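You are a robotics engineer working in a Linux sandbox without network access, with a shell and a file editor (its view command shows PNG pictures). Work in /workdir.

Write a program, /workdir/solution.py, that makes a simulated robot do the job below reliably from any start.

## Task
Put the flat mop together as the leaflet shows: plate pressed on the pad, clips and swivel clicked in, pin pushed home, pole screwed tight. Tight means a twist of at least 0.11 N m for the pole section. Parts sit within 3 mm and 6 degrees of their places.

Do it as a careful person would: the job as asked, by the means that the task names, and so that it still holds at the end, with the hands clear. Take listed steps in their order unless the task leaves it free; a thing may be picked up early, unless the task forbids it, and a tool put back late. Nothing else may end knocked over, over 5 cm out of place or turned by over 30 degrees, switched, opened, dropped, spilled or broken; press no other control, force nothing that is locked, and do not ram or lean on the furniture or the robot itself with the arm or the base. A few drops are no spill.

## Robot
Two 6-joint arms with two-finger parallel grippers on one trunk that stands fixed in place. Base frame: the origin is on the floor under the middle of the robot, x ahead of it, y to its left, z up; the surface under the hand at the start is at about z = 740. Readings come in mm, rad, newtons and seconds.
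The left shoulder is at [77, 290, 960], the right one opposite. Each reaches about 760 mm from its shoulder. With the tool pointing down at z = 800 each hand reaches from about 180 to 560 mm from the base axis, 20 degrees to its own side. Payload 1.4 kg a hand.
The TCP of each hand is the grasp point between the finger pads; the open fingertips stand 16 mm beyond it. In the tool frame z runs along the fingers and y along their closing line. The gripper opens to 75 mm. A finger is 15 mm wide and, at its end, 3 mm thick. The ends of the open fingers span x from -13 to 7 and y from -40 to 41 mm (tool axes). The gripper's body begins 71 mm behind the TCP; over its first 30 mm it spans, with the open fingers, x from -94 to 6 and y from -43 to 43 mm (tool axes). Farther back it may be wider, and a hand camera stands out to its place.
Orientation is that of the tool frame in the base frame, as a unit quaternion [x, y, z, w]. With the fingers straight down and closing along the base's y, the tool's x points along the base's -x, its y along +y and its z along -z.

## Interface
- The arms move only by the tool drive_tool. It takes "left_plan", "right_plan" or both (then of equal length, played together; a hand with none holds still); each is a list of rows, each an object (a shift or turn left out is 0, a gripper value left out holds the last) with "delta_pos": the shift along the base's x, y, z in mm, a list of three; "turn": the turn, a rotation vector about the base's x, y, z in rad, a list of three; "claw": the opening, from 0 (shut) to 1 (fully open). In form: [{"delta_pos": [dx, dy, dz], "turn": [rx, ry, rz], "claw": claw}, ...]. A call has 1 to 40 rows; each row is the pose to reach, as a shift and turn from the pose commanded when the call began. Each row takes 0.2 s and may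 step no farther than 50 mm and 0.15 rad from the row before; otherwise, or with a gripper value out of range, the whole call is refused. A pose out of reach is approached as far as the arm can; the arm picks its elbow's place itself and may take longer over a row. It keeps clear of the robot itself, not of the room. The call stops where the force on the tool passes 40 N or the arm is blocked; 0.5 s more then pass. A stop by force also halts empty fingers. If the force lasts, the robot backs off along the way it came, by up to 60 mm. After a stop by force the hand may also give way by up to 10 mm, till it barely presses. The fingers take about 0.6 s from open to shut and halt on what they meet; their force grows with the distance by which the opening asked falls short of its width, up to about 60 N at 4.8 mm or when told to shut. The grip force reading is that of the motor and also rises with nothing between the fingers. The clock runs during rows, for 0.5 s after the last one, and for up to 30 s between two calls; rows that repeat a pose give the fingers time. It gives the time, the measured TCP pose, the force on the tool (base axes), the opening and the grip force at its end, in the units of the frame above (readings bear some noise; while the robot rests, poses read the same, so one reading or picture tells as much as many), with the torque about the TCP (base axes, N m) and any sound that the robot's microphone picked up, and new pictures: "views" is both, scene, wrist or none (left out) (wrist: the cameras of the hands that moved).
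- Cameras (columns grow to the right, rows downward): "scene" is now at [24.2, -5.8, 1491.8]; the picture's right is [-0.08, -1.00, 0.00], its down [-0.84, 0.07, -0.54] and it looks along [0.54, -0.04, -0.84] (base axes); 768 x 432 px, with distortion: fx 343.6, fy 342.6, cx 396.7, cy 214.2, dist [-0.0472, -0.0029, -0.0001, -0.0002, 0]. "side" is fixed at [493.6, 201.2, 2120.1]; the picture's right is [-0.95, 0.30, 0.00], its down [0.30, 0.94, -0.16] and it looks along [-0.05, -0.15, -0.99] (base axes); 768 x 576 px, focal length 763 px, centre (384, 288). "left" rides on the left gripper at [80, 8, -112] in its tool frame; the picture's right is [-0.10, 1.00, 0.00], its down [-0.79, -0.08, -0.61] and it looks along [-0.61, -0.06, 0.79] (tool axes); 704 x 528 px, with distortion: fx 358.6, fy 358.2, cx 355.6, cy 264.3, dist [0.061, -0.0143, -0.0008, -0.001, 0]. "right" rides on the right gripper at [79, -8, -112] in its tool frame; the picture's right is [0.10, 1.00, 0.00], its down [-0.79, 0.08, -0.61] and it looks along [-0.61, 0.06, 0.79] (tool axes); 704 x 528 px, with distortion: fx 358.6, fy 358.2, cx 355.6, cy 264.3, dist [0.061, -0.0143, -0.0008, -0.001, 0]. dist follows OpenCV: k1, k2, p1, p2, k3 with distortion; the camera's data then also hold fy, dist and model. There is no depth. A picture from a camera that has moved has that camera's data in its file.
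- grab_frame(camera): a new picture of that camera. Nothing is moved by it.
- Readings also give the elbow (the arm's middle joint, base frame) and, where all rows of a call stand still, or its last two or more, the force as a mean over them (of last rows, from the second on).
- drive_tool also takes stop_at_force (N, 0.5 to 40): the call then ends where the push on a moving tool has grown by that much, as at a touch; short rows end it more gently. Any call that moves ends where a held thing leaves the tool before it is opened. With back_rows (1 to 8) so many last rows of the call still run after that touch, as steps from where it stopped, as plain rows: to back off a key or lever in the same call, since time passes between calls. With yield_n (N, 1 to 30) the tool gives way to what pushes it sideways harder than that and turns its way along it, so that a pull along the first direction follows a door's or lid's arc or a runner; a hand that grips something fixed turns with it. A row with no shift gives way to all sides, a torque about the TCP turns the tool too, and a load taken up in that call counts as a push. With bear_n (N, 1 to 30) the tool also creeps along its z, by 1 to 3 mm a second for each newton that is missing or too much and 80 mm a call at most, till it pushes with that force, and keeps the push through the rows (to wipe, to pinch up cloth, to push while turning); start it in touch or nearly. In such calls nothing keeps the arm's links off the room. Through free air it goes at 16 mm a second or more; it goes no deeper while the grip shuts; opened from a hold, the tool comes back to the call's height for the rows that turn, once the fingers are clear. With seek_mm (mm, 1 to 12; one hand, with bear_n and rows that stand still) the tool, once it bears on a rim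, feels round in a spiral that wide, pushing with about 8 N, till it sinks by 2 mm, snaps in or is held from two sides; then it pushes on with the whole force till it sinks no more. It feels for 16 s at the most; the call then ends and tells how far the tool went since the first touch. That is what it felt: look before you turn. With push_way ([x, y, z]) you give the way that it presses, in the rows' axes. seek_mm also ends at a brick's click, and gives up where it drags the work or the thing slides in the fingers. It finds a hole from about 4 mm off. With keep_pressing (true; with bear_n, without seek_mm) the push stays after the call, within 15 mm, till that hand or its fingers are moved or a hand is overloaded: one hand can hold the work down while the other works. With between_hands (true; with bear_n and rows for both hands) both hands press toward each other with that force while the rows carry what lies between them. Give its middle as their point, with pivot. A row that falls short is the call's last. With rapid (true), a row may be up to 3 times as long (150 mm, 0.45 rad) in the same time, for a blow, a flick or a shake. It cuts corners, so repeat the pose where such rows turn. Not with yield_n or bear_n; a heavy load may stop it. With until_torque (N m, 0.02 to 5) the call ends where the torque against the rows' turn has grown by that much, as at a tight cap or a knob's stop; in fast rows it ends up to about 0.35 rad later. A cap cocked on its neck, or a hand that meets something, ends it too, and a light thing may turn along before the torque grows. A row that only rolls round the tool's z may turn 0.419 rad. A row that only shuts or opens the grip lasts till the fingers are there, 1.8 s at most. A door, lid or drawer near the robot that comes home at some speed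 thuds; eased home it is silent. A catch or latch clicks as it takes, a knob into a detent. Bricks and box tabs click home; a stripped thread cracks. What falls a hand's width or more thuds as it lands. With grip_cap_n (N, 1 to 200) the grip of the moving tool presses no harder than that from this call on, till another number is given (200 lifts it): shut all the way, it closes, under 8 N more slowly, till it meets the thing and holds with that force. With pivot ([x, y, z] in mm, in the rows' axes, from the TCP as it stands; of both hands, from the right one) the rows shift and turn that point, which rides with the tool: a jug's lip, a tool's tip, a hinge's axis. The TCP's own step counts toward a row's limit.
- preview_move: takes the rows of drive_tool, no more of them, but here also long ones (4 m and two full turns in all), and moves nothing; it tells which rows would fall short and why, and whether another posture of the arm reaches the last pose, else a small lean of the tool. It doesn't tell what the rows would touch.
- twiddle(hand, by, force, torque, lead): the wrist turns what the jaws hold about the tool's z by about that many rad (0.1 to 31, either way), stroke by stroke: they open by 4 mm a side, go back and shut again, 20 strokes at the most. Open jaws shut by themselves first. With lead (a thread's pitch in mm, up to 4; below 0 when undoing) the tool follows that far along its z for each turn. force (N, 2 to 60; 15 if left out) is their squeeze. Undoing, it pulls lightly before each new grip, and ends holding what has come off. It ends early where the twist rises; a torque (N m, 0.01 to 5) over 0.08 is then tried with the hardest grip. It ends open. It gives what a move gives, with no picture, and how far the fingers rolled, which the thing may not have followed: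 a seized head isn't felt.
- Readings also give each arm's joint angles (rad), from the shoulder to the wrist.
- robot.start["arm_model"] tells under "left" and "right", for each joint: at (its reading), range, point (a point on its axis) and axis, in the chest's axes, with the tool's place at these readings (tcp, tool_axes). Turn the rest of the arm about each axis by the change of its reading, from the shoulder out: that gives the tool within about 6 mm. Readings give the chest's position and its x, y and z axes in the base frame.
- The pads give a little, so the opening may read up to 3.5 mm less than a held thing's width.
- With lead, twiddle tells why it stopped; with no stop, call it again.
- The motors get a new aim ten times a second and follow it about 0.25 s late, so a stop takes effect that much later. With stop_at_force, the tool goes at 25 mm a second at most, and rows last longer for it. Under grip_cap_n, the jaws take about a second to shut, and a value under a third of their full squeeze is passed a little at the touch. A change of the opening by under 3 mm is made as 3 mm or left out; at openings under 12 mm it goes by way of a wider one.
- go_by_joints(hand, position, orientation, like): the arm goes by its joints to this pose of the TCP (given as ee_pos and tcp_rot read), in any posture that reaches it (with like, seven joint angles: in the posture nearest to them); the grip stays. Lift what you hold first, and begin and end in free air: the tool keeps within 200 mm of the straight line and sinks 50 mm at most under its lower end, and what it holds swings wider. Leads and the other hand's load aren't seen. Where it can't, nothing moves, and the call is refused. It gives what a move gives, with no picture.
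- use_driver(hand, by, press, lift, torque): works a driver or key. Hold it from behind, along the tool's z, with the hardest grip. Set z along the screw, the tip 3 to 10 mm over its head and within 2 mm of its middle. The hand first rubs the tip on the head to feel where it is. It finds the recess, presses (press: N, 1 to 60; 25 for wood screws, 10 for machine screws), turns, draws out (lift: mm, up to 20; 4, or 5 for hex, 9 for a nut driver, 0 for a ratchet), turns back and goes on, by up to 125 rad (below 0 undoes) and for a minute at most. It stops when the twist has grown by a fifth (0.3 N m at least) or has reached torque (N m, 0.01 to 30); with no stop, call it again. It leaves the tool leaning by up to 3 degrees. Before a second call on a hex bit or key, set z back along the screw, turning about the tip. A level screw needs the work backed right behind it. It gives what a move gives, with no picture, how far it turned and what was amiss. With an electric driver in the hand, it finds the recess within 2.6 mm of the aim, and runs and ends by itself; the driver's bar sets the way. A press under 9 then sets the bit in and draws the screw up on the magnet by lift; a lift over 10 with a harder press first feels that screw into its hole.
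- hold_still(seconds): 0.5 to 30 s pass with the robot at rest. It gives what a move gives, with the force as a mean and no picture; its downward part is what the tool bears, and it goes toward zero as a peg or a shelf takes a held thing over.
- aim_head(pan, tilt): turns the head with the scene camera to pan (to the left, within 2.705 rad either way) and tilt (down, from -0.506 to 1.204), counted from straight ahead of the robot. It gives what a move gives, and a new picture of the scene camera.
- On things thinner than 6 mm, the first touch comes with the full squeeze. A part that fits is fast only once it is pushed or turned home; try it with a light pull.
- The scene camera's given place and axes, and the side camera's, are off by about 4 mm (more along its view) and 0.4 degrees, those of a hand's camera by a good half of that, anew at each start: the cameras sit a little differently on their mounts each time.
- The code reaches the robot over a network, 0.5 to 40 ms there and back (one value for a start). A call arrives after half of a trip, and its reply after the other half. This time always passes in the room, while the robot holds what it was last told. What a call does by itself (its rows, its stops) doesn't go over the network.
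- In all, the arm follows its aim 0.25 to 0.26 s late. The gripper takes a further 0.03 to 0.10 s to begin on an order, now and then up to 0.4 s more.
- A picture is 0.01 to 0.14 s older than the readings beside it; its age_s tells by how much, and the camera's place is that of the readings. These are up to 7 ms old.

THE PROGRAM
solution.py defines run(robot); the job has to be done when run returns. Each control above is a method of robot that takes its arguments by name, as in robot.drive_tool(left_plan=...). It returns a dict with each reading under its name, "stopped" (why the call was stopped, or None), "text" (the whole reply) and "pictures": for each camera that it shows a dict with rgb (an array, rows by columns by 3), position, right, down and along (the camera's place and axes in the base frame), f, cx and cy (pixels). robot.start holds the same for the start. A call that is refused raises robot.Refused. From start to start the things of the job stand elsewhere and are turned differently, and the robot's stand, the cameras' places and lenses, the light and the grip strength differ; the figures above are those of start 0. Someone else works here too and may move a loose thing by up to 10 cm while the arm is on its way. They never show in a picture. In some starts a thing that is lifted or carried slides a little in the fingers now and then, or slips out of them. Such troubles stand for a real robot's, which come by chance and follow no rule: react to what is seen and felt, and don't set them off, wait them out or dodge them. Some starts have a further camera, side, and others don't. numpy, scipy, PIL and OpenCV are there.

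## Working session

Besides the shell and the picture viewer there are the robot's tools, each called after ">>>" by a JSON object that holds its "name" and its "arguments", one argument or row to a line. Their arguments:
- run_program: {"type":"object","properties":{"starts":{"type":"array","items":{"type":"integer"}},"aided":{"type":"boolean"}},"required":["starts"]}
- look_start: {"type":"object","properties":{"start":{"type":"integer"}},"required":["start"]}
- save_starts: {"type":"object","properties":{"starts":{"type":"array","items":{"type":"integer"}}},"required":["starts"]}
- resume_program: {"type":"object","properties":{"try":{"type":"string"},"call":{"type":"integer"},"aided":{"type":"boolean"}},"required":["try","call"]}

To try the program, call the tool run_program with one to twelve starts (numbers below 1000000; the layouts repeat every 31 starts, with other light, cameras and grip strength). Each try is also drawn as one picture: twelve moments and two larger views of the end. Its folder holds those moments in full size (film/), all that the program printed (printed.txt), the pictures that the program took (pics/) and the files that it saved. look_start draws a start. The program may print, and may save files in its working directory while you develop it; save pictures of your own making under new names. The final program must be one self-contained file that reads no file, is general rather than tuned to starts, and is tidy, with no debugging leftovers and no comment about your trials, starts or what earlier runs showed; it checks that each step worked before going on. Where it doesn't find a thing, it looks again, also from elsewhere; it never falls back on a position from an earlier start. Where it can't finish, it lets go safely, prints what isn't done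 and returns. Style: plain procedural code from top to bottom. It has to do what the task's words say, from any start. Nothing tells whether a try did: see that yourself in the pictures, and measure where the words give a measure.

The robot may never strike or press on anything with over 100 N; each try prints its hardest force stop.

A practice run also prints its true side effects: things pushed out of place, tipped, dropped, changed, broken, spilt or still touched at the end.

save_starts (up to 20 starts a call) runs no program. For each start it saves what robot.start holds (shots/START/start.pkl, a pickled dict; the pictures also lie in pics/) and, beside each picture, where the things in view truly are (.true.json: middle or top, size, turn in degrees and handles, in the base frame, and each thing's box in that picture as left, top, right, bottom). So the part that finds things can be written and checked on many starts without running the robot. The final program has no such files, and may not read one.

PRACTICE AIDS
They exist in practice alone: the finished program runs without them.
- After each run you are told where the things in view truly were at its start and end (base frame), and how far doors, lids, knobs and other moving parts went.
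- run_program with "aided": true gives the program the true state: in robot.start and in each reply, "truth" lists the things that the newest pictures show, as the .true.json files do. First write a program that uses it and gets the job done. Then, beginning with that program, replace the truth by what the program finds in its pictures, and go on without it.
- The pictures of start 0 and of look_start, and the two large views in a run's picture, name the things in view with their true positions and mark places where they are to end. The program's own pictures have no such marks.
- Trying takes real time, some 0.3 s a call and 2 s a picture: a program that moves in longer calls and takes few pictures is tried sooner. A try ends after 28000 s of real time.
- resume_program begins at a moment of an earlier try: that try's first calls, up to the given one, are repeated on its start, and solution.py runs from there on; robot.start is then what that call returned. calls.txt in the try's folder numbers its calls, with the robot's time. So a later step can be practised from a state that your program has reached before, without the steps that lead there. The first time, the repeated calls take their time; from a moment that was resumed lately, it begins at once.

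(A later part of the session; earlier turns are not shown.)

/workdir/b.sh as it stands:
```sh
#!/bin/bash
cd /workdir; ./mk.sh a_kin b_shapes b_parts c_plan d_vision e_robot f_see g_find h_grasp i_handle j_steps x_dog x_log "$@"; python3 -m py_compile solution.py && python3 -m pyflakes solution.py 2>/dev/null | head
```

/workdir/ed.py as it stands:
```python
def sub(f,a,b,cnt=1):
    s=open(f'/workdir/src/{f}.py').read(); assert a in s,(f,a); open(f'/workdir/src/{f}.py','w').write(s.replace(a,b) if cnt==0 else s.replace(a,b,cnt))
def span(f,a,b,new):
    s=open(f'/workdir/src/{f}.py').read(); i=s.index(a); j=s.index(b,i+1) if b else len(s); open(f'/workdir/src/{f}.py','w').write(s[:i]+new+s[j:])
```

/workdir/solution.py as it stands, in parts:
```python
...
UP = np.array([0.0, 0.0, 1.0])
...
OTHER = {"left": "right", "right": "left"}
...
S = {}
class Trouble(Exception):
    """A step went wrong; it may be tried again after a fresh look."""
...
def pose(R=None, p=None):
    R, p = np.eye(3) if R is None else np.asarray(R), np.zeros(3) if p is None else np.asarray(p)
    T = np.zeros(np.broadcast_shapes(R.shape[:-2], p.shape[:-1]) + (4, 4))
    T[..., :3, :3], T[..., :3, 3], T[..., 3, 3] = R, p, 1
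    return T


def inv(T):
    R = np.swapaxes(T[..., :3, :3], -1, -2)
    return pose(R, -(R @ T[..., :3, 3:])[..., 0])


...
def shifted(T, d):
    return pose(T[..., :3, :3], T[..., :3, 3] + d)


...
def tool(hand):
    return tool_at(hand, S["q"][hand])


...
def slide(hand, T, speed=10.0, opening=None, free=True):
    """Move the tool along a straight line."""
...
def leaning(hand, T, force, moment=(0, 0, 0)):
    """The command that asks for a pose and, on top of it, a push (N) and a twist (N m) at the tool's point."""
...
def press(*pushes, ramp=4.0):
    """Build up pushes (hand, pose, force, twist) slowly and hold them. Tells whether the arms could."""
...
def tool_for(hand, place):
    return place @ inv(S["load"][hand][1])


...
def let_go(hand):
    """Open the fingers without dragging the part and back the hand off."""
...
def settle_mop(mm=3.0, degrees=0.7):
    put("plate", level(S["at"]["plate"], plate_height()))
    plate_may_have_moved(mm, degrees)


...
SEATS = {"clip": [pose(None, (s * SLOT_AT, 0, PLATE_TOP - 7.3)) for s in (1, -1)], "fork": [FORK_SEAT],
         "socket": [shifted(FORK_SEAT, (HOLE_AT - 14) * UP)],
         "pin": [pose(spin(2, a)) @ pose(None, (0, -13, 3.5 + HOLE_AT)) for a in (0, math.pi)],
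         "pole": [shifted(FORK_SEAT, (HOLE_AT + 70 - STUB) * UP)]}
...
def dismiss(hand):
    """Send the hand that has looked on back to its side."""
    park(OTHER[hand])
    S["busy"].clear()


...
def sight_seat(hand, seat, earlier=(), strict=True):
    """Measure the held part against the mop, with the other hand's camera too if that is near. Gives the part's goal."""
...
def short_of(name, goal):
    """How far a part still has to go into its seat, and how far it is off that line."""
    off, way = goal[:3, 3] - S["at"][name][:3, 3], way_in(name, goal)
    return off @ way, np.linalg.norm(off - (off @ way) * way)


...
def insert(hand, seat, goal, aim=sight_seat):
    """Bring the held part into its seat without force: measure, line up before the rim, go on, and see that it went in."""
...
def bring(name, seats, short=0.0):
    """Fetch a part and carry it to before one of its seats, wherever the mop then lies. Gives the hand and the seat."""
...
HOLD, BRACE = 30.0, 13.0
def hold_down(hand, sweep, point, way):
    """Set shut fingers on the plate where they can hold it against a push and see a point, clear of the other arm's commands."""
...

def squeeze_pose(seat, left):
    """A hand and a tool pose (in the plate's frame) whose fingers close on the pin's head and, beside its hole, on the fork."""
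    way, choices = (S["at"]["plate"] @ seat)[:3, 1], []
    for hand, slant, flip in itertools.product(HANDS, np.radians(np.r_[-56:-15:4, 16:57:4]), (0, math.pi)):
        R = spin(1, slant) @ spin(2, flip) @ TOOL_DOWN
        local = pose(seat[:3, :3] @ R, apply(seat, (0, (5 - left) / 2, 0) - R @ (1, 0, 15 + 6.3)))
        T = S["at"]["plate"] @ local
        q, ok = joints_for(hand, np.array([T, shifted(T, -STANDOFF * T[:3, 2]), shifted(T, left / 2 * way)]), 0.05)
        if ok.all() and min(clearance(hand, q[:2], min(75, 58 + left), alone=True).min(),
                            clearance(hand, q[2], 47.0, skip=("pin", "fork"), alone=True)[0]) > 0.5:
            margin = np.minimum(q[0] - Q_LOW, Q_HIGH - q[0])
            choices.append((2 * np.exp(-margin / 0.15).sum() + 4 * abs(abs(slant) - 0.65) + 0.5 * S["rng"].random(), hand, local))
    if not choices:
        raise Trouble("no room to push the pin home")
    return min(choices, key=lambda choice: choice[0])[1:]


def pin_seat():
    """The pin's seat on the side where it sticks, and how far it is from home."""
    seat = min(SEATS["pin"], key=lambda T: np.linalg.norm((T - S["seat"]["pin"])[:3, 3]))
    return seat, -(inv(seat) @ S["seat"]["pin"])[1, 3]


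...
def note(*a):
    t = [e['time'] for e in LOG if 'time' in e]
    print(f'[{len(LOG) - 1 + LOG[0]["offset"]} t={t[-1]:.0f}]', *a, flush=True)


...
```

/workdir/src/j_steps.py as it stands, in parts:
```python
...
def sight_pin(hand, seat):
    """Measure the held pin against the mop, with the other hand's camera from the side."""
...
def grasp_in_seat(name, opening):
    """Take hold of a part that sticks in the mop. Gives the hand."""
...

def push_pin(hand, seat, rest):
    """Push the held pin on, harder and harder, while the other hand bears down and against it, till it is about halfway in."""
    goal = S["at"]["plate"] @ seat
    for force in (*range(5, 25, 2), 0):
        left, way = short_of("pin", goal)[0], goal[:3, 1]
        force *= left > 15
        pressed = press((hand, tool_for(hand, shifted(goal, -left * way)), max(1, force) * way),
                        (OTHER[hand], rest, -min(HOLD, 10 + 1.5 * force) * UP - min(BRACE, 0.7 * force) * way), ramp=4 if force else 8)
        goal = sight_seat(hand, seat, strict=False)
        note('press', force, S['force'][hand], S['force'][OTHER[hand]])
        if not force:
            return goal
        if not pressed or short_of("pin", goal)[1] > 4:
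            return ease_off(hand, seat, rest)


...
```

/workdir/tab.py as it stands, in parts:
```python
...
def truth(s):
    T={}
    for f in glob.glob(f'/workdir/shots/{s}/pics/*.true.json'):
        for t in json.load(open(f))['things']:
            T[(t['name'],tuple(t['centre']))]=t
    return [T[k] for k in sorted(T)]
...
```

```bash
cd /workdir && cat src/e_robot.py
```

```text
# ---------------------------------------------------------------- moving the arms
# The arms are commanded by joint angles, which are turned into rows of the nominal tool pose.


def call(control, **arguments):
    try:
        reply = getattr(S["robot"], control)(**arguments)
    except S["robot"].Refused as refusal:
        raise Trouble(f"a move was refused ({refusal})") from None
    take_readings(reply)
    return reply


def read_pose(reply, hand):
    return pose(Rotation.from_quat(reply[hand + "_tcp_rot"]).as_matrix(), reply[hand + "_ee_pos"])


def take_readings(reply):
    for hand in HANDS:
        if hand + "_ee_pos" in reply:
            S["read"][hand] = read_pose(reply, hand)
            S["q"][hand] = (np.delete(reply[hand + "_joint angles"], 2) + nominal_joints(hand, S["read"][hand])[0]) / 2
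            S["opening"][hand] = reply[hand + "_opening"]
            S["force"][hand] = np.array(reply[hand + "_contact_force"])
            S["torque"][hand] = np.array(reply[hand + "_wrist_torque"])
            if S["load"][hand]:
                put(S["load"][hand][0], tool(hand) @ S["load"][hand][1])
    S["sounds"] += [str(reply["heard"])] if reply.get("heard") else []


def put(name, T):
    """Note where a thing is; what sits on the plate goes with it."""
    S["at"][name] = T
    if name == "plate":
        for part, seat in S["seat"].items():
            S["at"][part] = T @ seat


def holder_of(name):
    return next((hand for hand in HANDS if S["load"][hand] and S["load"][hand][0] == name), None)


def tool(hand):
    return tool_at(hand, S["q"][hand])


def send(plans, preview=False, **options):
    """Play joint rows {hand: (rows, opening)}. The fingers move during the last rows; an opening of None holds the grip."""
    length = max(len(rows) for rows, _ in plans.values())
    for first in range(0, length, 40):
        arguments, ends = {}, {}
        for hand, (rows, opening) in plans.items():
            part = np.asarray(rows)[np.minimum(np.arange(first, min(first + 40, length)), len(rows) - 1)]
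            steps = [twist(T, S["aim"][hand]) for T in chain(hand, part)[4]]
            grip = {} if opening is None else {"claw": float(np.clip(opening / 75, 0, 1))}
            arguments[hand + "_plan"] = [{"delta_pos": d[:3].tolist(), "turn": d[3:].tolist(), **(grip if k >= length - 7 else {})}
                                         for k, d in enumerate(steps, first)]
            ends[hand] = part[-1]
        if (preview or len(S["busy"]) > 1) and any("would fall short" in key for key in call("preview_move", **arguments)):
            raise Trouble("an arm would meet the robot or its limits")
        reply = call("drive_tool", **arguments, **options)
        short = [str(value) for key, value in reply.items() if "out of reach" in key]
        for hand in plans:
            S["cmd"][hand] = S["q"][hand] if reply["stopped"] or short else ends[hand]
            S["aim"][hand] = chain(hand, S["cmd"][hand])[4]
        if reply["stopped"] or short:
            S["adrift"].update(plans)
            raise Trouble(reply["stopped"] or short[0])


def timed(hand, path, speed):
    """Rows that follow a joint path from the present command at `speed` mm a row, easing in and out."""
    path = np.vstack([S["cmd"][hand], path])
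    path = np.vstack([between(a, b, 0.02) for a, b in zip(path, path[1:])])
    T = chain(hand, path)[4]
    turn = np.arccos(np.clip((np.einsum("nij,nij->n", T[1:, :3, :3], T[:-1, :3, :3]) - 1) / 2, -1, 1))
    cost = np.maximum(np.linalg.norm(np.diff(T[:, :3, 3], axis=0), axis=1) / speed, turn / min(0.14, speed / 250))
    length = np.r_[0, np.cumsum(np.maximum(cost, np.abs(np.diff(path, axis=0)).max(1) / 0.16) + 1e-9)]
    n = math.ceil(length[-1] + 1.5)
    pace = np.minimum(1, 0.4 * np.minimum(np.arange(1, n + 1), np.arange(n, 0, -1)))
    if pace.sum() < length[-1]:
        pace = np.insert(pace, n // 2, 1.0)
    at = np.cumsum(pace) * length[-1] / pace.sum()
    return np.column_stack([np.interp(at, length, path[:, j]) for j in range(6)])


def follow(hand, path, speed=40.0, opening=None, rest=0):
    rows = timed(hand, path, speed)
    send({hand: (np.vstack([rows] + [rows[-1]] * rest), opening)})


WEIGHTS = {"plate": 2.0, "pole": 0.8}
PARK = np.array([-1.5, -0.25, 1.5, 1.25, math.pi / 2, 0.0])
RUN_UP = 18.0


def parked(hand):
    return np.abs(S["q"][hand] - PARK).max() < 0.1


def park(hand):
    """Take an arm out to its side. If one of its moves was cut short, its command is set afresh there."""
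    S["busy"].discard(hand)
    if not parked(hand):
        follow(hand, route(hand, PARK, S["opening"][hand]), 42.0)
    if hand in S["adrift"]:
        S["adrift"].discard(hand)
        note('adrift', np.degrees(S['q'][hand] - PARK))
        T = chain(hand, PARK)[4]
        call("go_by_joints", hand=hand, position=T[:3, 3].tolist(), orientation=Rotation.from_matrix(T[:3, :3]).as_quat().tolist(),
             like=np.insert(PARK, 2, 0.0).tolist())
        S["cmd"][hand], S["aim"][hand] = PARK, T
        note('afresh', np.degrees(S['q'][hand] - PARK))


def travel(hand, goal, opening=None):
    """Go to a posture by a clear way; the other arm makes room first, unless it has work there."""
    if OTHER[hand] not in S["busy"]:
        park(OTHER[hand])
    path = route(hand, goal, max(S["opening"][hand], opening or 0))
    follow(hand, led(hand, path), 28.0 if S["load"][hand] else 42.0, opening, rest=1)
    if np.linalg.norm(tool(hand)[:3, 3] - tool_at(hand, goal)[:3, 3]) > 25:
        raise Trouble(f"the {hand} arm didn't get to its place")


def give(hand, q, force, moment=(0, 0, 0)):
    """How far the joints' command has to lead for the tool to push (N) and twist (N m) like this."""
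    return jacobian(hand, q).T @ np.r_[np.asarray(force) / 1000, moment] / STIFFNESS


def sag(hand, q):
    return give(hand, q, UP * WEIGHTS.get(S["load"][hand][0], 0.0)) if S["load"][hand] else np.zeros(6)


def led(hand, path):
    """Commands that make the joints follow a path in spite of their friction and the load."""
    lift, last, rows = sag(hand, path[-1]), S["q"][hand], []
    lag = np.clip(S["cmd"][hand] - last - lift, -1.4 * FRICTION, 1.4 * FRICTION)
    for q in path:
        moving = np.abs(q - last) > 0.007
        lag, last = np.where(moving, 0.85 * np.sign(q - last) * FRICTION, lag), np.where(moving, q, last)
        rows.append(q + lift + lag)
    return np.array(rows)


def posture(hand, T):
    q, ok = joints_for(hand, T, 0.0)
    if not ok:
        raise Trouble(f"out of the {hand} arm's reach")
    return q


def miss(hand, T):
    return np.linalg.norm(twist(T, tool(hand)) * (1, 1, 0.6, 40, 40, 40))


def slide(hand, T, speed=10.0, opening=None, free=True):
    """Move the tool along a straight line."""
    path = straight(hand, tool(hand), T, speed)
    if path is None:
        raise Trouble(f"no straight way for the {hand} arm")
    if len(path) > 2:
        path = np.insert(path, -1, 0.3 * path[-2] + 0.7 * path[-1], axis=0)
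    send({hand: (led(hand, path[1:]), opening)})
    if free and miss(hand, T) > 14:
        raise Trouble(f"something is in the {hand} hand's way")


def come_in(hand, T, way, beyond=0.0, bias=0.0, start=-RUN_UP):
    """Draw back from a pose and run up to it in one even stroke, so that every joint arrives sliding.

    Gives what the joints lack at the end; that is the bias for the next stroke.
    """
    z = np.r_[start, np.arange(start, beyond - 0.5, 2.0), beyond, beyond][:, None]
    q, ok = joints_for(hand, shifted(T, z * way), 0.0)
    if not ok.all():
        raise Trouble(f"out of the {hand} arm's reach")
    slope = (posture(hand, T) - posture(hand, shifted(T, -6 * way))) / 6
    wind_up = np.maximum(0, 1.8 * FRICTION - 12 * np.abs(slope)) * np.clip((z + 6) / 12, -1, 0)
    rows = q + sag(hand, q[-1]) + bias + np.sign(slope) * (FRICTION * np.clip((z + 15) / 3, -1, 1) + wind_up)
    send({hand: (np.vstack([timed(hand, rows[:1], 9.0), rows[1:]]), None)})
    if not beyond and miss(hand, T) > 14:
        raise Trouble(f"something is in the {hand} hand's way")
    return q[-1] - S["q"][hand]


def set_grip(hand, opening, **options):
    send({hand: (np.array([S["cmd"][hand]] * 3), opening)}, **options)


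def leaning(hand, T, force, moment=(0, 0, 0)):
    """The command that asks for a pose and, on top of it, a push (N) and a twist (N m) at the tool's point."""
    q = posture(hand, T)
    lead = give(hand, q, force, moment)
    d = twist(*chain(hand, np.array([q + lead, q]))[4])
    lead /= max(1, np.linalg.norm(d[:3]) / MOST_LEAD[0], np.linalg.norm(d[3:]) / MOST_LEAD[1])
    return np.clip(q + sag(hand, q) + lead + np.clip(lead, -FRICTION, FRICTION), Q_LOW + 0.005, Q_HIGH - 0.005)


def press(*pushes, ramp=4.0):
    """Build up pushes (hand, pose, force, twist) slowly and hold them. Tells whether the arms could."""
    try:
        plans = {}
        for hand, *push in pushes:
            goal = leaning(hand, *push)
            d = twist(*chain(hand, np.array([goal, S["cmd"][hand]]))[4])
            count = math.ceil(max(1, np.linalg.norm(d[:3]) / (2 * ramp), np.linalg.norm(d[3:]) / (0.015 * ramp)))
            plans[hand] = np.vstack([np.linspace(S["cmd"][hand], goal, count + 1)[1:], goal, goal]), None
        send(plans, True)
    except Trouble as trouble:
        note('press failed', trouble)
        return False
    return True


def clear_the_view():
    """Raise both hands above everything and swing the arms out to the sides."""
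    for stage in ("up", "out"):
        plans = {}
        for hand in HANDS:
            T = tool(hand)
            if stage == "up":
                out = unit((T[:3, 3] - arm_base(hand)) * (1, 1, 0))
                goal = turned(shifted(T, UP * (1085 - T[2, 3])), np.cross(out, UP) * 0.6, T[:3, 3] * (1, 1, 0) + 1085 * UP)
                d = twist(goal, T)
                path = joints_for(hand, np.array([nudged(T, d * np.r_[[k] * 3, [k ** 1.5] * 3]) for k in np.linspace(0.1, 1, 10)]))[0]
                path = np.clip(path, Q_LOW + 0.02, Q_HIGH - 0.02)
            else:
                path = [np.r_[S["q"][hand][0], PARK[1:]], PARK]
            plans[hand] = (timed(hand, path, 40.0), 75.0)
        send(plans)


def begin(robot):
    degree = math.radians(1)
    mean = np.r_[0, 0, 0, np.array([0, -0.3, 0, 0.35, 0.3, 0, 0, 0, 0.03, 0.02, 0.7]) * degree]
    spread = np.diag(np.r_[1, 1, 1, np.array([0.2, 0.3, 0.6, 0.5, 0.5, 2.5, 2.5, 2, 0.03, 0.06, 0.2]) * degree] ** 2)
    shared = np.diag(np.r_[10, 10, 1.5, np.zeros(11)] ** 2)
    S.clear()
    S.update(robot=robot, sounds=[], rng=np.random.default_rng(0), table=(pose(None, (450, 0, TABLE)), np.array([200.0, 450.0])),
             x=np.r_[mean, mean, 0, 0, 0], P=block_diag(np.block([[spread + shared, shared], [shared, spread + shared]]), np.eye(3)),
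             **{key: {} for key in ("at", "seat", "read", "q", "opening", "force", "torque", "gain", "mount", "used", "width")},
             **{key: set() for key in ("seen", "upset", "busy", "adrift", "done")}, load=dict.fromkeys(HANDS))
    take_readings(robot.start)
    S["aim"], S["cmd"] = dict(S["read"]), dict(S["q"])
    for hand in HANDS:
        S["mount"][hand] = inv(S["read"][hand]) @ camera_pose(robot.start["pictures"][hand])
```

```bash
cd /workdir && cat > /tmp/ed1.py <<'EOF'
from ed import *
span('j_steps', 'def push_pin(hand, seat, rest):', 'def squeeze_pose(', '''def lean_on_pin(hand, seat, rest, force, ramp):
    """Push the held pin while the other hand bears down and against it. Tells whether it is worth pushing harder."""
    goal = S["at"]["plate"] @ seat
    way = goal[:3, 1]
    pressed = press((hand, tool_for(hand, shifted(goal, -short_of("pin", goal)[0] * way)), force * way),
                    (OTHER[hand], rest, -min(HOLD, 10 + 1.5 * force) * UP - min(BRACE, 0.7 * force) * way), ramp=ramp)
    left, aside = short_of("pin", sight_seat(hand, seat, strict=False))
    note('press', force, S['force'][hand], S['force'][OTHER[hand]])
    return pressed and left > 15 and aside < 4


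def push_pin(hand, seat):
    """Put the held pin into its hole and push it about halfway in. Gives the pose of the hand that holds the mop meanwhile."""
    goal = sight_pin(hand, seat)
    way = goal[:3, 1]
    sweep = [leaning(hand, tool_for(hand, shifted(goal, -left * way)), force * way) for left, force in ((60, 0), (30, 0), (14, 0), (22, 20))]
    rest = hold_down(OTHER[hand], sweep, goal[:3, 3] - 5 * way, way)
    if short_of("pin", goal)[0] > 31:
        insert(hand, seat, goal)
    for force in range(5, 25, 2):
        if not lean_on_pin(hand, seat, rest, force, 4):
            break
    lean_on_pin(hand, seat, rest, 1, 8)
    return rest


def start_pin():
    """Get the pin so far in that the fingers can span its head and the fork. Once it sticks it is left there, come what may."""
    if "pin" in S["seat"]:
        hand, seat = grasp_in_seat("pin", 38.0), pin_seat()[0]
        del S["seat"]["pin"]
        S["load"][hand], S["width"][hand] = ("pin", inv(tool(hand)) @ S["at"]["pin"]), 16
    else:
        hand, seat = bring("pin", SEATS["pin"], 12)
    try:
        rest = push_pin(hand, seat)
    finally:
        left, aside = short_of("pin", S["at"]["plate"] @ seat)
        if left < 28.5 and aside < 6:
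            S["seat"]["pin"], S["load"][hand] = seat @ pose(None, (0, -left, 0)), None
    if S["load"][hand]:
        slide(hand, shifted(tool(hand), -15 * S["at"]["pin"][:3, 1]), free=False)
        raise Trouble("the pin doesn't go in")
    let_go(hand)
    press((OTHER[hand], rest, 0 * UP), ramp=6)
    slide(OTHER[hand], shifted(tool(OTHER[hand]), 35 * UP), free=False)
    settle_mop(2, 0.5)
    dismiss(hand)


''')
EOF
PYTHONPATH=. python3 /tmp/ed1.py && ./b.sh m1 && grep -n "BENCH\|move_to_bench\|find_pole_end\|pin started\|sticking" solution.py | head; cat t57.py; cat t54.py
```

```text
exec(open('dev.py').read()); exec(open('src/i_handle.py').read()); exec(open('src/j_steps.py').read())
from tab import truth
class R: pass
for s in range(31):
    r=R(); r.start=pickle.load(open(f'shots/{s}/start.pkl','rb')); begin(r)
    v=make_view(r.start['pictures']['scene']); hide_robot(v,'scene'); v=balance(v,'scene'); find_table(v)
    tt=truth_things({'truth':truth(s)}); S['at'].update(tt)
    xs=np.arange(100,900.); m=table_margin(np.column_stack([xs,0*xs,0*xs]))>0
    if 'leaflet' not in tt: S['at']['leaflet']=pose(spin(2,-1.57),(xs[m].min()+520,0,740))
    for name,room in (('plate',8),('pad',12)):
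        for part in SMALL_PARTS:
            if part in S['at']:
                points = apply(inv(S["at"][name]), apply(S["at"][part], form_of(part)["core"]))
                if (np.abs(points[:, :2]) < np.add(corners_of(name).max(0)[:2], room)).all(1).any(): del S['at'][part]
    out=f'{s} edge {xs[m].min():.0f}'
    for bench in (ACROSS,END_ON):
        places = np.array([pose(spin(2, a) @ bench[:3, :3], bench[:3, 3] + (x, y, 0)) for x in range(-45, 136, 15) for y in range(-140, 101, 20) for a in (-0.3, -0.15, 0, 0.15, 0.3, 0.6)])
        c=bench_cost(places,bench); p=places[c.argmin()]; out+=f' | {p[:2,3]} {heading(p):.2f} c{c.min():.1f}'
        S['at'].pop('clip1',None); S['at'].pop('clip2',None)
    print(out)
exec(open('dev.py').read()); exec(open('src/i_handle.py').read()); exec(open('src/j_steps.py').read())
truly=lambda *a:''
L=load(37,4)
for i in (154,167,169,187):
    v=view_of(L,i); c=project(v,np.array([[192,281,750.]]))[0].astype(int)
    w=v['light'][c[1]-8:c[1]+8,c[0]-8:c[0]+8]; print(i,c,np.percentile(w,(10,50,90)).round(2),v['is']['grey'][c[1]-8:c[1]+8,c[0]-8:c[0]+8].mean(),v['free'][c[1]-8:c[1]+8,c[0]-8:c[0]+8].mean())
restore(L[159]); S['at']['clip2']=L[160]['S']['at']['clip2']
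import time
goals=[T for T in S['at']['plate']@twins('clip2',SEATS['clip'][0 if S['seat']['clip1'][0,3]<0 else 1])]
for p in (None,(350,300),(300,200)):
    if p: put('clip2',resting('clip2',S['at']['clip2'][:3,:3],np.r_[p,750]))
    here,good=pick_costs('clip2'); print(p,{h:(np.isfinite(c).sum(),c.min()) for h,c in here.items()})
    t=time.time()
    try:
        r=plan('clip2',goals,38); print(r[0],r[2][2,:3],r[2][:3,3],r[3],GRASPS['clip']['width'][r[1]],time.time()-t)
    except Trouble as e: print(e,time.time()-t)
```

```bash
cd /workdir && cat src/h_grasp.py
```

```text
# ---------------------------------------------------------------- choosing grasps
# A pinch is a point of a part for the fingertips, a closing line, the width there, and its cost for the
# last move and for carrying. A grasp is a pinch with the tool turned somehow about the closing line.

ROUND = [spin(2, a) @ EX for a in np.arange(0, math.pi - 0.01, math.pi / 12)]
PINCHES = {
    "plate": [((0, 0, z), axis, width, cost, cost) for z, cost in ((21, 0), (22.5, 0.3), (24, 0.7)) for axis, width in ((EX, 48.6), (EY, 40.6))],
    "clip": [((0, 0, z), axis, width, cost + more, cost + more) for z, cost in ((18, 0), (19.5, 0.3), (21, 0.7), (14, 0.2), (11, 0.5))
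             for axis, width, more in ((EX, 26, 0), (EY, 62, 0.8))] + [((0, 0, -2), EY, 44, 9, 0.6)],
    "fork": [((0, 0, 35), EY, 26, 0, 0), ((0, 0, 24), EX, 34, 0.6, 0.6), ((0, 0, 17), EX, 34, 9, 0.1)]
    + [((0, y, z), EX, 34, 9, 0.3) for y in (-4, 4) for z in (15, 20)],
    "socket": [((0, 0, z), axis, 29, cost + 2.5 * axis[1] ** 2, cost) for z, cost in ((57, 0), (68, 0.4)) for axis in ROUND],
    "pin": [((0, -12, 0) + side * lift, np.cross(EY, side), 16, cost, cost) for side in (UP, -UP, EX, -EX)
            for lift, cost in ((1, 0.4), (2.5, 0), (4.5, 0.5))],
    "pole": [((0, 0, 170), axis, 21.6, 0, 0) for axis in ROUND],
}
IDEAL_TILT = {"plate": 0.1, "clip": 0.0, "fork": 0.1, "socket": 0.5, "pin": 0.6, "pole": 1.08}
STANDOFF, SPARE, RELAY = 45.0, 22.0, 1.5
# Where the mop is to lie: across the left arm's reach for the clips, and then nearly end on, so that the hands can face each other.
ACROSS, END_ON = (pose(spin(2, turn), (x, y, TABLE + PAD_TOP)) for x, y, turn in ((385, 60, 0.95), (375, 15, 0.35)))


def grasp_table(kind):
    rows = [(pose(frame(np.cross(axis, (0, 0, 1) if abs(axis[2]) < 0.5 else EY), s * np.asarray(axis)) @ spin(1, a), point)
             @ pose(None, (0, 0, -7)), width, last, carry)
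            for point, axis, width, last, carry in PINCHES[kind] for s in (1, -1)
            for a in np.radians(np.arange(0, 360, 10 if kind in ("socket", "pole") else 5))]
    rows = [row for row in rows if kind != "pole" or abs(row[0][2, 2]) < 0.55]
    return dict(zip(("T", "width", "last", "carry"), map(np.array, zip(*rows))))


GRASPS = {kind: grasp_table(kind) for kind in PINCHES}


def open_for(width):
    return min(75.0, width + SPARE)


def floor_under(name, place):
    """The table's height as the cameras have it round a part: no higher than the part's lowest point."""
    return max(TABLE - 5, min(TABLE, place[2, 3] - foot_of(name, place[:3, :3])))


def grasp_costs(hand, name, place, among, depth=None):
    """What it costs to have these grasps on a part at this place (inf where they can't be had or left).

    With a depth, the place is a seat that the part is pushed into from so far.
    """
    table, cost = GRASPS[kind_of(name)], np.full(len(GRASPS[kind_of(name)]["T"]), np.inf)
    way = way_in(name, place) if depth else -UP
    index = np.flatnonzero(among)
    T = place @ table["T"][index]
    index, T = index[T[:, 2, 2] < 0.1], T[T[:, 2, 2] < 0.1]
    q, ok = joints_for(hand, T, 0.07)
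    index, T, q = index[ok], T[ok], q[ok]
    back, ok = joints_for(hand, shifted(T, -STANDOFF * T[:, :3, 2]), 0.02)
    ok &= joints_for(hand, shifted(T, -(depth or STANDOFF) * way), 0.02)[1]
    before, floor = dict(S["at"]), floor_under(name, place)
    put(name, place)
    for width in np.unique(table["width"][index[ok]]):
        some = np.flatnonzero(ok & (table["width"][index] == width))
        for postures, opening, skip in ((q, open_for(width), ()), (q, width, (name,)), ((2 * q + back) / 3, open_for(width), ()),
                                        (back, open_for(width), ())):
            if len(some):
                some = some[clearance(hand, postures[some], opening, None, skip, floor, OTHER[hand] not in S["busy"]) > 1.0]
        margin = np.minimum(q[some] - Q_LOW, Q_HIGH - q[some])
        cost[index[some]] = 2 * np.exp(-margin / 0.15).sum(1) + 12 * np.maximum(0, 1.2 - q[some, 2]) ** 2 + 0.1 * np.abs(q[some, 5])
        if depth and kind_of(name) == "clip" and len(some):
            cost[index[some]] += np.maximum(0, 3 - clearance(hand, q[some], width, None, (name,), floor, True))
        if depth and name not in ("socket", "pole"):
            cost[index[some]] += 1.2 * np.maximum(0, softness(hand, q[some], way) - 3.2)
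        if depth and name == "pole":
            cost[index[some]] += np.maximum(0, 2.1 - stroke_of(hand, T[some], place[:3, 3])) * 4
    S["at"] = before
    return cost


def orbit(T, point, angles):
    """Tool poses turned clockwise, as seen from above, about the upright line through a point."""
    return pose(None, point) @ pose(spin(2, -np.asarray(angles))) @ pose(None, -point) @ T[..., None, :, :]


def stroke_of(hand, T, point):
    """How far the tool can go clockwise round a point from these poses."""
    return 0.1 * np.cumprod(joints_for(hand, orbit(T, point, np.arange(0.1, 3.0, 0.1)), 0.1)[1], -1).sum(-1)


def way_in(name, place):
    return place[:3, 1] if name == "pin" else -UP


def tool_tilts(name, place):
    return np.arccos(np.clip(-(place @ GRASPS[kind_of(name)]["T"])[:, 2, 2], -1, 1))


def goal_costs(name, goals, depth):
    """For each hand and grasp: what the rest of the way costs, and the place to go to next."""
    table, onward = GRASPS[kind_of(name)], {}
    for hand in HANDS:
        costs = np.array([grasp_costs(hand, name, goal, table["last"] < 5, depth) + table["last"]
                          + 3 * np.abs(tool_tilts(name, goal) - IDEAL_TILT[kind_of(name)]) for goal in goals])
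        onward[hand] = costs.min(0), np.array(goals)[costs.argmin(0)]
    return onward


def free_spots(name, count=7):
    """Places on the table, well apart from each other, where a part may be set down for a while."""
    grid = np.array([(x, y, TABLE + 12) for x in range(230, 560, 20) for y in range(-480, 481, 20)], float)
    things = obstacles((name,))[1:]
    room = gaps(grid[:, None], np.zeros(1), things, 130.0)
    cost = 3 * np.maximum(0, 1 - room / 110) + np.abs(grid[:, 0] - 350) / 200 + np.abs(np.abs(grid[:, 1]) - 230) / 400
    cost += 4 * np.maximum(0, 1 - table_margin(grid) / 140) + S["rng"].uniform(0, 0.2, len(grid))
    cost[(room < 45) | (table_margin(grid) < 45) | kept_free(grid)] = np.inf
    spots = []
    for _ in range(count):
        if np.isfinite(cost.min()):
            spots.append((grid[cost.argmin()], cost.min()))
            cost[np.linalg.norm(grid - spots[-1][0], axis=1) < 110] = np.inf
    return spots


def mop_room_cost(places, skip):
    """How tight it would be for the plate at these places (inf where there is no room)."""
    grid = np.array([(x, y, 3) for x in np.linspace(-170, 170, 12) for y in (-52, 0, 52)])
    points = grid @ places[:, :3, :3].transpose(0, 2, 1) + places[:, None, :3, 3]
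    room, margin = gaps(points, np.full(len(grid), 6.0), obstacles(skip), 70.0), table_margin(points).min(1)
    return np.where((room > 12) & (margin > -20), 6 * (1 - room / 70) ** 2 + np.maximum(0, 1 - margin / 20) ** 2, np.inf)


def kept_free(points):
    """Which points lie where the mop is to be put together."""
    return np.any([(np.abs(apply(inv(bench), points)[:, :2]) < (240, 105)).all(1) for bench in (ACROSS, END_ON)], 0)


def handling_costs(hand, name, place, among):
    return grasp_costs(hand, name, place, among) + np.maximum(0, tool_tilts(name, place) - 0.5) * (name != "pole")


def by_relay(name, onward, rests, wanted):
    """The costs of the wanted grasps if the part is set down on a free spot and taken anew for the way onward."""
    carry = GRASPS[kind_of(name)]["carry"]
    result = {hand: (np.full(len(carry), np.inf), np.tile(np.eye(4), (len(carry), 1, 1))) for hand in HANDS}
    turns = [spin(2, yaw) @ R for R in rests for yaw in np.arange(0, 2 * math.pi, math.pi / (2 if name == "socket" and R[2, 2] > 0.9 else 6))]
    for point, spot_cost in free_spots(name):
        for place in (resting(name, R, point) for R in turns):
            then = min((cost + carry + handling_costs(hand, name, place, cost < cost.min() + 3)).min()
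                       for hand, (cost, _) in onward.items()) if onward else 0.0
            for hand in HANDS:
                cost, places = result[hand]
                least = then + 0.5 * spot_cost + RELAY
                total = least + handling_costs(hand, name, place, wanted[hand] & (least < cost))
                places[total < cost] = place
                np.minimum(cost, total, out=cost)
    return result


def cheapest(here, onward):
    return min((((here[hand] + cost).min(), hand, (here[hand] + cost).argmin(), places[(here[hand] + cost).argmin()])
                for hand, (cost, places) in onward.items()), key=lambda choice: choice[0])


def pick_costs(name):
    carry = GRASPS[kind_of(name)]["carry"]
    here = {hand: handling_costs(hand, name, S["at"][name], np.isfinite(carry)) + carry for hand in HANDS}
    least = min(cost.min() for cost in here.values())
    return here, {hand: cost < least + 5 for hand, cost in here.items()}


def plan(name, goals, depth=STANDOFF):
    """How to take a part next: (hand, grasp, where to, whether that is its goal)."""
    (here, good), at_goal = pick_costs(name), goal_costs(name, goals, depth)
    ideal = min(cost.min() for cost, _ in at_goal.values())
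    if not np.isfinite(ideal):
        raise Trouble(f"the place of the {kind_of(name)} is out of reach")
    direct = best = cheapest(here, at_goal)
    standing, onward = [spin(0, QUARTER * (name == "pole"))], at_goal
    lying = [T[:3, :3] for R in rests_of(name) if abs(R[2, 2]) < 0.1 and name not in ("pin", "pole") for T in twins(name, pose(R))]
    levels = [standing, lying or standing, [S["at"][name][:3, :3]]] if name != "plate" else []
    for last, rests, bad in zip([None, *levels], levels, (min(cost.min() for cost in here.values()) + RELAY + 1, 12, 25)):
        if best[0] > ideal + bad and any(wanted.any() for wanted in good.values()):
            if last:
                further = by_relay(name, onward, last, dict.fromkeys(HANDS, np.ones(len(here["left"]), bool)))
                onward = {hand: (np.minimum(onward[hand][0], further[hand][0]), None) for hand in HANDS}
            best = min(best, cheapest(here, by_relay(name, onward, rests, good)), key=lambda choice: choice[0])
    if not np.isfinite(best[0]):
        raise Trouble(f"the {kind_of(name)} can't be taken as it lies")
    return *best[1:], best is direct
```

```bash
cd /workdir && (timeout 280 python3 t54.py | tail -6) ; (timeout 280 python3 t57.py | head -40)
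```

```text
None {'left': (5, 0.6914258580390118), 'right': (0, inf)}
left [-1.  0.  0.] [350.   389.38 753.  ] False 44 12.691383838653564
(350, 300) {'left': (51, 0.616916118867021), 'right': (1, 4.841169515858823)}
the clip can't be taken as it lies 18.574166297912598
(300, 200) {'left': (41, 0.6078996636113011), 'right': (4, 0.5840090977808349)}
the clip can't be taken as it lies 16.78838539123535
0 edge 100 | [340.   0.] 0.95 c4.8 | [330.  55.] 0.65 c10.3Traceback (most recent call last):
  File "/workdir/t57.py", line 15, in <module>
    out=f'{s} edge {xs[m].min():.0f}'
                    ~~~~~~~~~^^
    return umr_minimum(a, axis, None, out, keepdims, initial, where)
ValueError: zero-size array to reduction operation minimum which has no identity
```

```bash
cd /workdir && cat tab.py | head -30; python3 -c "
from tab import truth
import json
for t in truth(1): print(json.dumps(t)[:260])
"; grep -n "def find_table" -A32 src/g_find.py; grep -n "def table_margin" -A8 src/*.py
```

```text
import json,glob,pickle,sys
def truth(s):
    T={}
    for f in glob.glob(f'/workdir/shots/{s}/pics/*.true.json'):
        for t in json.load(open(f))['things']:
            T[(t['name'],tuple(t['centre']))]=t
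    return [T[k] for k in sorted(T)]
if __name__=='__main__':
  ab={'end clip':'clip','hinge pin':'pin','mop leaflet':'leaf','mop pad':'pad','mop parts holder':'hold','mop plate':'plate','pole section':'pole','pole socket':'SOCK','swivel fork':'fork'}
  for s in range(31):
    o=f'{s:2d} '
    for t in truth(s):
        if t['name'] in('mop leaflet','mop parts holder'): continue
        c=t['centre']
        o+=f"{ab[t['name']]}({c[0]:.0f},{c[1]:.0f}"+(f",{c[2]:.0f},t{t['tilt']}" if t['name']=='pole socket' or (t['tilt'] not in (0,90)) else '')+(f",y{t['yaw']:.0f}" if t['name'] in('mop pad','mop plate') else '')+") "
    print(o)
{"name": "end clip", "centre": [269.0, 143.0, 751.0], "size": [26.0, 62.0, 22.0], "yaw": 91.0, "tilt": 0, "foot_top_z": [740.0, 762.0], "box": [461, 46, 504, 128]}
{"name": "end clip", "centre": [501.0, 179.0, 751.0], "size": [26.0, 62.0, 22.0], "yaw": -94.0, "tilt": 0, "foot_top_z": [740.0, 762.0]}
{"name": "hinge pin", "centre": [233.0, -350.0, 748.0], "size": [16.0, 53.0, 16.0], "yaw": -29.0, "tilt": 0, "foot_top_z": [740.0, 756.0]}
{"name": "mop leaflet", "centre": [674.0, -219.0, 873.0], "size": [420.0, 193.0, 265.0], "yaw": -87.0, "tilt": 0, "foot_top_z": [740.0, 1005.0], "box": [0, 317, 352, 536]}
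{"name": "mop pad", "centre": [452.0, -125.0, 744.0], "size": [350.0, 115.0, 9.0], "yaw": -95.0, "tilt": 0, "foot_top_z": [740.0, 749.0], "box": [78, 207, 385, 299]}
{"name": "mop parts holder", "centre": [323.0, -430.0, 758.0], "size": [150.0, 80.0, 36.0], "yaw": -87.0, "tilt": 0, "foot_top_z": [740.0, 776.0], "box": [-7, 178, 16, 206]}
{"name": "mop plate", "centre": [252.0, -83.0, 752.0], "size": [330.0, 95.0, 24.0], "yaw": -85.0, "tilt": 0, "foot_top_z": [740.0, 764.0], "box": [19, -8, 414, 155]}
{"name": "pole section", "centre": [325.0, -470.0, 885.0], "size": [28.0, 28.0, 266.0], "yaw": -87.0, "tilt": 0, "foot_top_z": [752.0, 1018.0]}
{"name": "pole socket", "centre": [311.0, -317.0, 782.0], "size": [29.0, 29.0, 84.0], "yaw": 49.0, "tilt": 0, "foot_top_z": [740.0, 824.0], "box": [-8, 138, 37, 186]}
{"name": "swivel fork", "centre": [353.0, 156.0, 753.0], "size": [34.0, 26.0, 51.0], "yaw": -121.0, "tilt": 90, "foot_top_z": [740.0, 766.0], "box": [450, 145, 514, 209]}
src/c_plan.py:173:def table_margin(points):
src/c_plan.py-174-    """How far inside the table's outline these points lie."""
src/c_plan.py-175-    T, half = S["table"]
src/c_plan.py-176-    return (half - np.abs(apply(inv(T), points)[..., :2])).min(-1)
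src/c_plan.py-177-
src/c_plan.py-178-
src/c_plan.py-179-def route(hand, goal, opening):
src/c_plan.py-180-    """Joint readings along a clear way to a posture: up, across and down again. A load stays low and over the table."""
src/c_plan.py-181-    start, load = S["q"][hand], S["load"][hand]
```

```bash
cd /workdir && cat src/b_parts.py
```

```text
# The parts (mm). Upright parts have their origin in the middle of their foot; the pin has it where its
# shaft, which points along y, leaves the head.
PAD_TOP, PLATE_TOP, BOSS_TOP, SLOT_AT, HOLE_AT, STUB = 9.0, 11.0, 24.0, 135.0, 39.0, 26.0
FORMS = {
    "pad": shape("white", box((-175, -57.5, 0), (175, 57.5, PAD_TOP), gap=8), rim((0, 0, PAD_TOP), 165, 47.5, False, 3, BORDER)),
    "plate": shape("teal", box((-165, -47.5, 0), (165, 47.5, PLATE_TOP), 0.5, 8, gap=4),
                   ([], [block((-24.3, -20.3, PLATE_TOP), (24.3, 20.3, BOSS_TOP))]),
                   rim((SLOT_AT, 0, PLATE_TOP), 7.5, 22.4, True), rim((-SLOT_AT, 0, PLATE_TOP), 7.5, 22.4, True),
                   rim((0, 0, BOSS_TOP), 17.4, 13.4, True), rim((0, 0, BOSS_TOP), 24.3, 20.3, False)),
    "clip": shape("grey", box((-13, -31, 7.7), (13, 31, 22), 3), box((-7, -22, 0), (7, 22, 9), 0.5)),
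    "fork": shape("grey", box((-17, -13, 0), (17, 13, 24), 1.5), box((-17, 6.5, 24), (17, 13, 51), 1),
                  box((-17, -13, 24), (17, -6.5, 51), 1), ring((0, 13, HOLE_AT), EY, 4.3, RIM, 16),
                  ring((0, -13, HOLE_AT), -EY, 4.3, RIM, 16)),
    "socket": shape("teal", box((-13, -6, 0), (13, 6, 28), 0.5), cone(28, 40, 7, 14.5), ring((0, 0, 84), UP, 9.2, RIM, 24),
                    cylinder((0, 0, 40), (0, 0, 84), 14.5, (0, 1), 0.8), ring((0, 6, 14), EY, 4.2, RIM, 16),
                    ring((0, -6, 14), -EY, 4.2, RIM, 16)),
    "pin": shape("red", box((-7.8, -20.8, -7.8), (7.8, 0, 7.8), 2.5), cylinder((0, 0, 0), (0, 29.5, 0), 3.85, (0, 0)),
                 ring((0, 32, 0), EY, 2.7, OUTLINE, 16, 0.8), ([], [block((-1.6, 29, -1.6), (1.6, 31.7, 1.6))])),
    "pole": shape("teal", cylinder((0, 0, 226), (0, 0, 266), 14), cylinder((0, 0, 0), (0, 0, STUB), 8.8, (1, 0), 2),
                  cylinder((0, 0, STUB), (0, 0, 52), 13.4, (1, 0)), cone(52, 58, 13.4, 11.3),
                  bare=cylinder((0, 0, 58), (0, 0, 226), 10.8)[1]),
    "holder": shape("wood", box((-75, -40, 0), (75, 40, 36), 1, gap=5)),
    "leaflet": shape("paper", (edge((-205, -92, 0), (205, -92, 0), -EY, -UP, 0, OUTLINE, 10),
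                               [hull([(x, y, z) for x in (-210, 210) for y, z in ((-92, 0), (-85, 0), (60, 262), (64, 258))])]),
                     bare=[hull([(x, y, z) for x in (-205, 205) for y, z in ((-85, 0), (97, 0), (64, 258))])]),
}

# The ways in which each thing can rest, as turns from upright, the likeliest first.
QUARTER = math.pi / 2
RESTS = {"clip": [np.eye(3), spin(1, 1.03), spin(1, QUARTER), spin(1, math.pi)], "socket": [np.eye(3), spin(0, QUARTER), spin(1, QUARTER)],
         "fork": [spin(0, QUARTER), np.eye(3), spin(1, QUARTER), spin(0, math.pi)], "pole": [np.eye(3), spin(0, QUARTER)],
         "pin": [np.eye(3), spin(0, -0.17), spin(0, QUARTER)]}


def kind_of(name):
    return name.rstrip("12")


def form_of(name):
    return FORMS[kind_of(name)]


def corners_of(name):
    return np.vstack([s["points"] for s in form_of(name)["solids"]])


def middle_of(name):
    corners = corners_of(name)
    return (corners.min(0) + corners.max(0)) / 2


def twins(name, T):
    """The poses in which a thing looks just as it does in this one."""
    turns = spin(1, np.arange(4) * QUARTER) if name == "pin" else spin(2, np.arange(0, 2 * math.pi, math.pi / (18 if name == "pole" else 1)))
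    return T @ pose(turns)


def nearest_twin(name, T, like):
    return max(twins(name, T), key=lambda U: np.trace(U[:3, :3].T @ like[:3, :3]))


def rests_of(name):
    return RESTS.get(kind_of(name), [np.eye(3)])


def rest_like(name, T):
    """The way of resting that is nearest to this pose; the pose's own turn if the thing leans on something."""
    match, R = max((((twins(name, T)[:, 2, :3] @ R[2]).max(), R) for R in rests_of(name)), key=lambda m: m[0])
    return R if match > 0.98 else T[:3, :3]


def foot_of(name, R):
    """How far a thing turned like this reaches below its origin."""
    form = form_of(name)
    outline = form["kind"] == OUTLINE
    return max(-(corners_of(name) @ R[2]).min(), (form["radius"] - form["core"] @ R[2])[outline].max())


def finger_edges(hand):
    """The outline of the open fingers as the hand's own camera sees it, in the tool frame."""
    edges, to_camera, s0 = [], unit((1, 0, -1)), -SIDE[hand]
    lines = [((6.15, s0 * -23.5, -63.8), (6.15, s0 * -8.5, -63.8), UP, 14), ((6.15, s0 * -2, -66), (6.15, s0 * -2, -72), s0 * EY, 6)]
    for s in (-1, 1):
        tip, neck, root = (6.54, s * 40.24, 14.66), (6.54, s * 44.98, -12.14), (6.54, s * 58.43, -44.43)
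        a, b, c, d = ((x, s * 37.5, z) for x, z in ((6.54, 14.66), (-4.48, 14.66), (-16.63, 1.3), (-36.91, -30)))
        lines += [(tip, neck, s * EY, 12), (neck, root, s * EY, 20), (a, b, -s * EY, 5), (b, c, -s * EY, 10),
                  (c, d, -s * EY, 14), ((6.54, s * 38, 14.66), (6.54, s * 39.74, 14.66), UP, 3)]
    for a, b, out, count in lines:
        a, b = np.array(a), np.array(b)
        edges += [np.r_[a + (b - a) * k, unit(b - a), to_camera, out, 0, RIM] for k in np.linspace(0.12, 0.88, count)]
    return shape("dark", (edges, []))


def gripper_pieces(hand, opening):
    """The corners of the convex pieces of a gripper, in the tool frame."""
    sections = ((15, -4.6, 2.8), (1.3, -16.7, 5.2), (-12, -25.5, 7.5), (-47, -48, 22.5), (-57, -55, 25), (-72, -64, 25))
    pieces, h, s0 = [], opening / 2, -SIDE[hand]
    for s in (-1, 1):
        for part in (sections[:3], sections[2:]):
            pieces.append([(x, s * (h + y), z) for z, far, thick in part for x in (6.6, far) for y in (0, thick)])
    for xs, ys, zs in (((-12, 6.3), (-s0 * (h + 25), s0 * (36 - h)), (-76, -63.5)), ((-94, -10), (-47, 47), (-101, -64)),
                       ((-20, 3), (-47, 47), (-101, -75))):
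        pieces.append([(x, y, z) for x in xs for y in ys for z in zs])
    return [np.array(p, float) for p in pieces]
```

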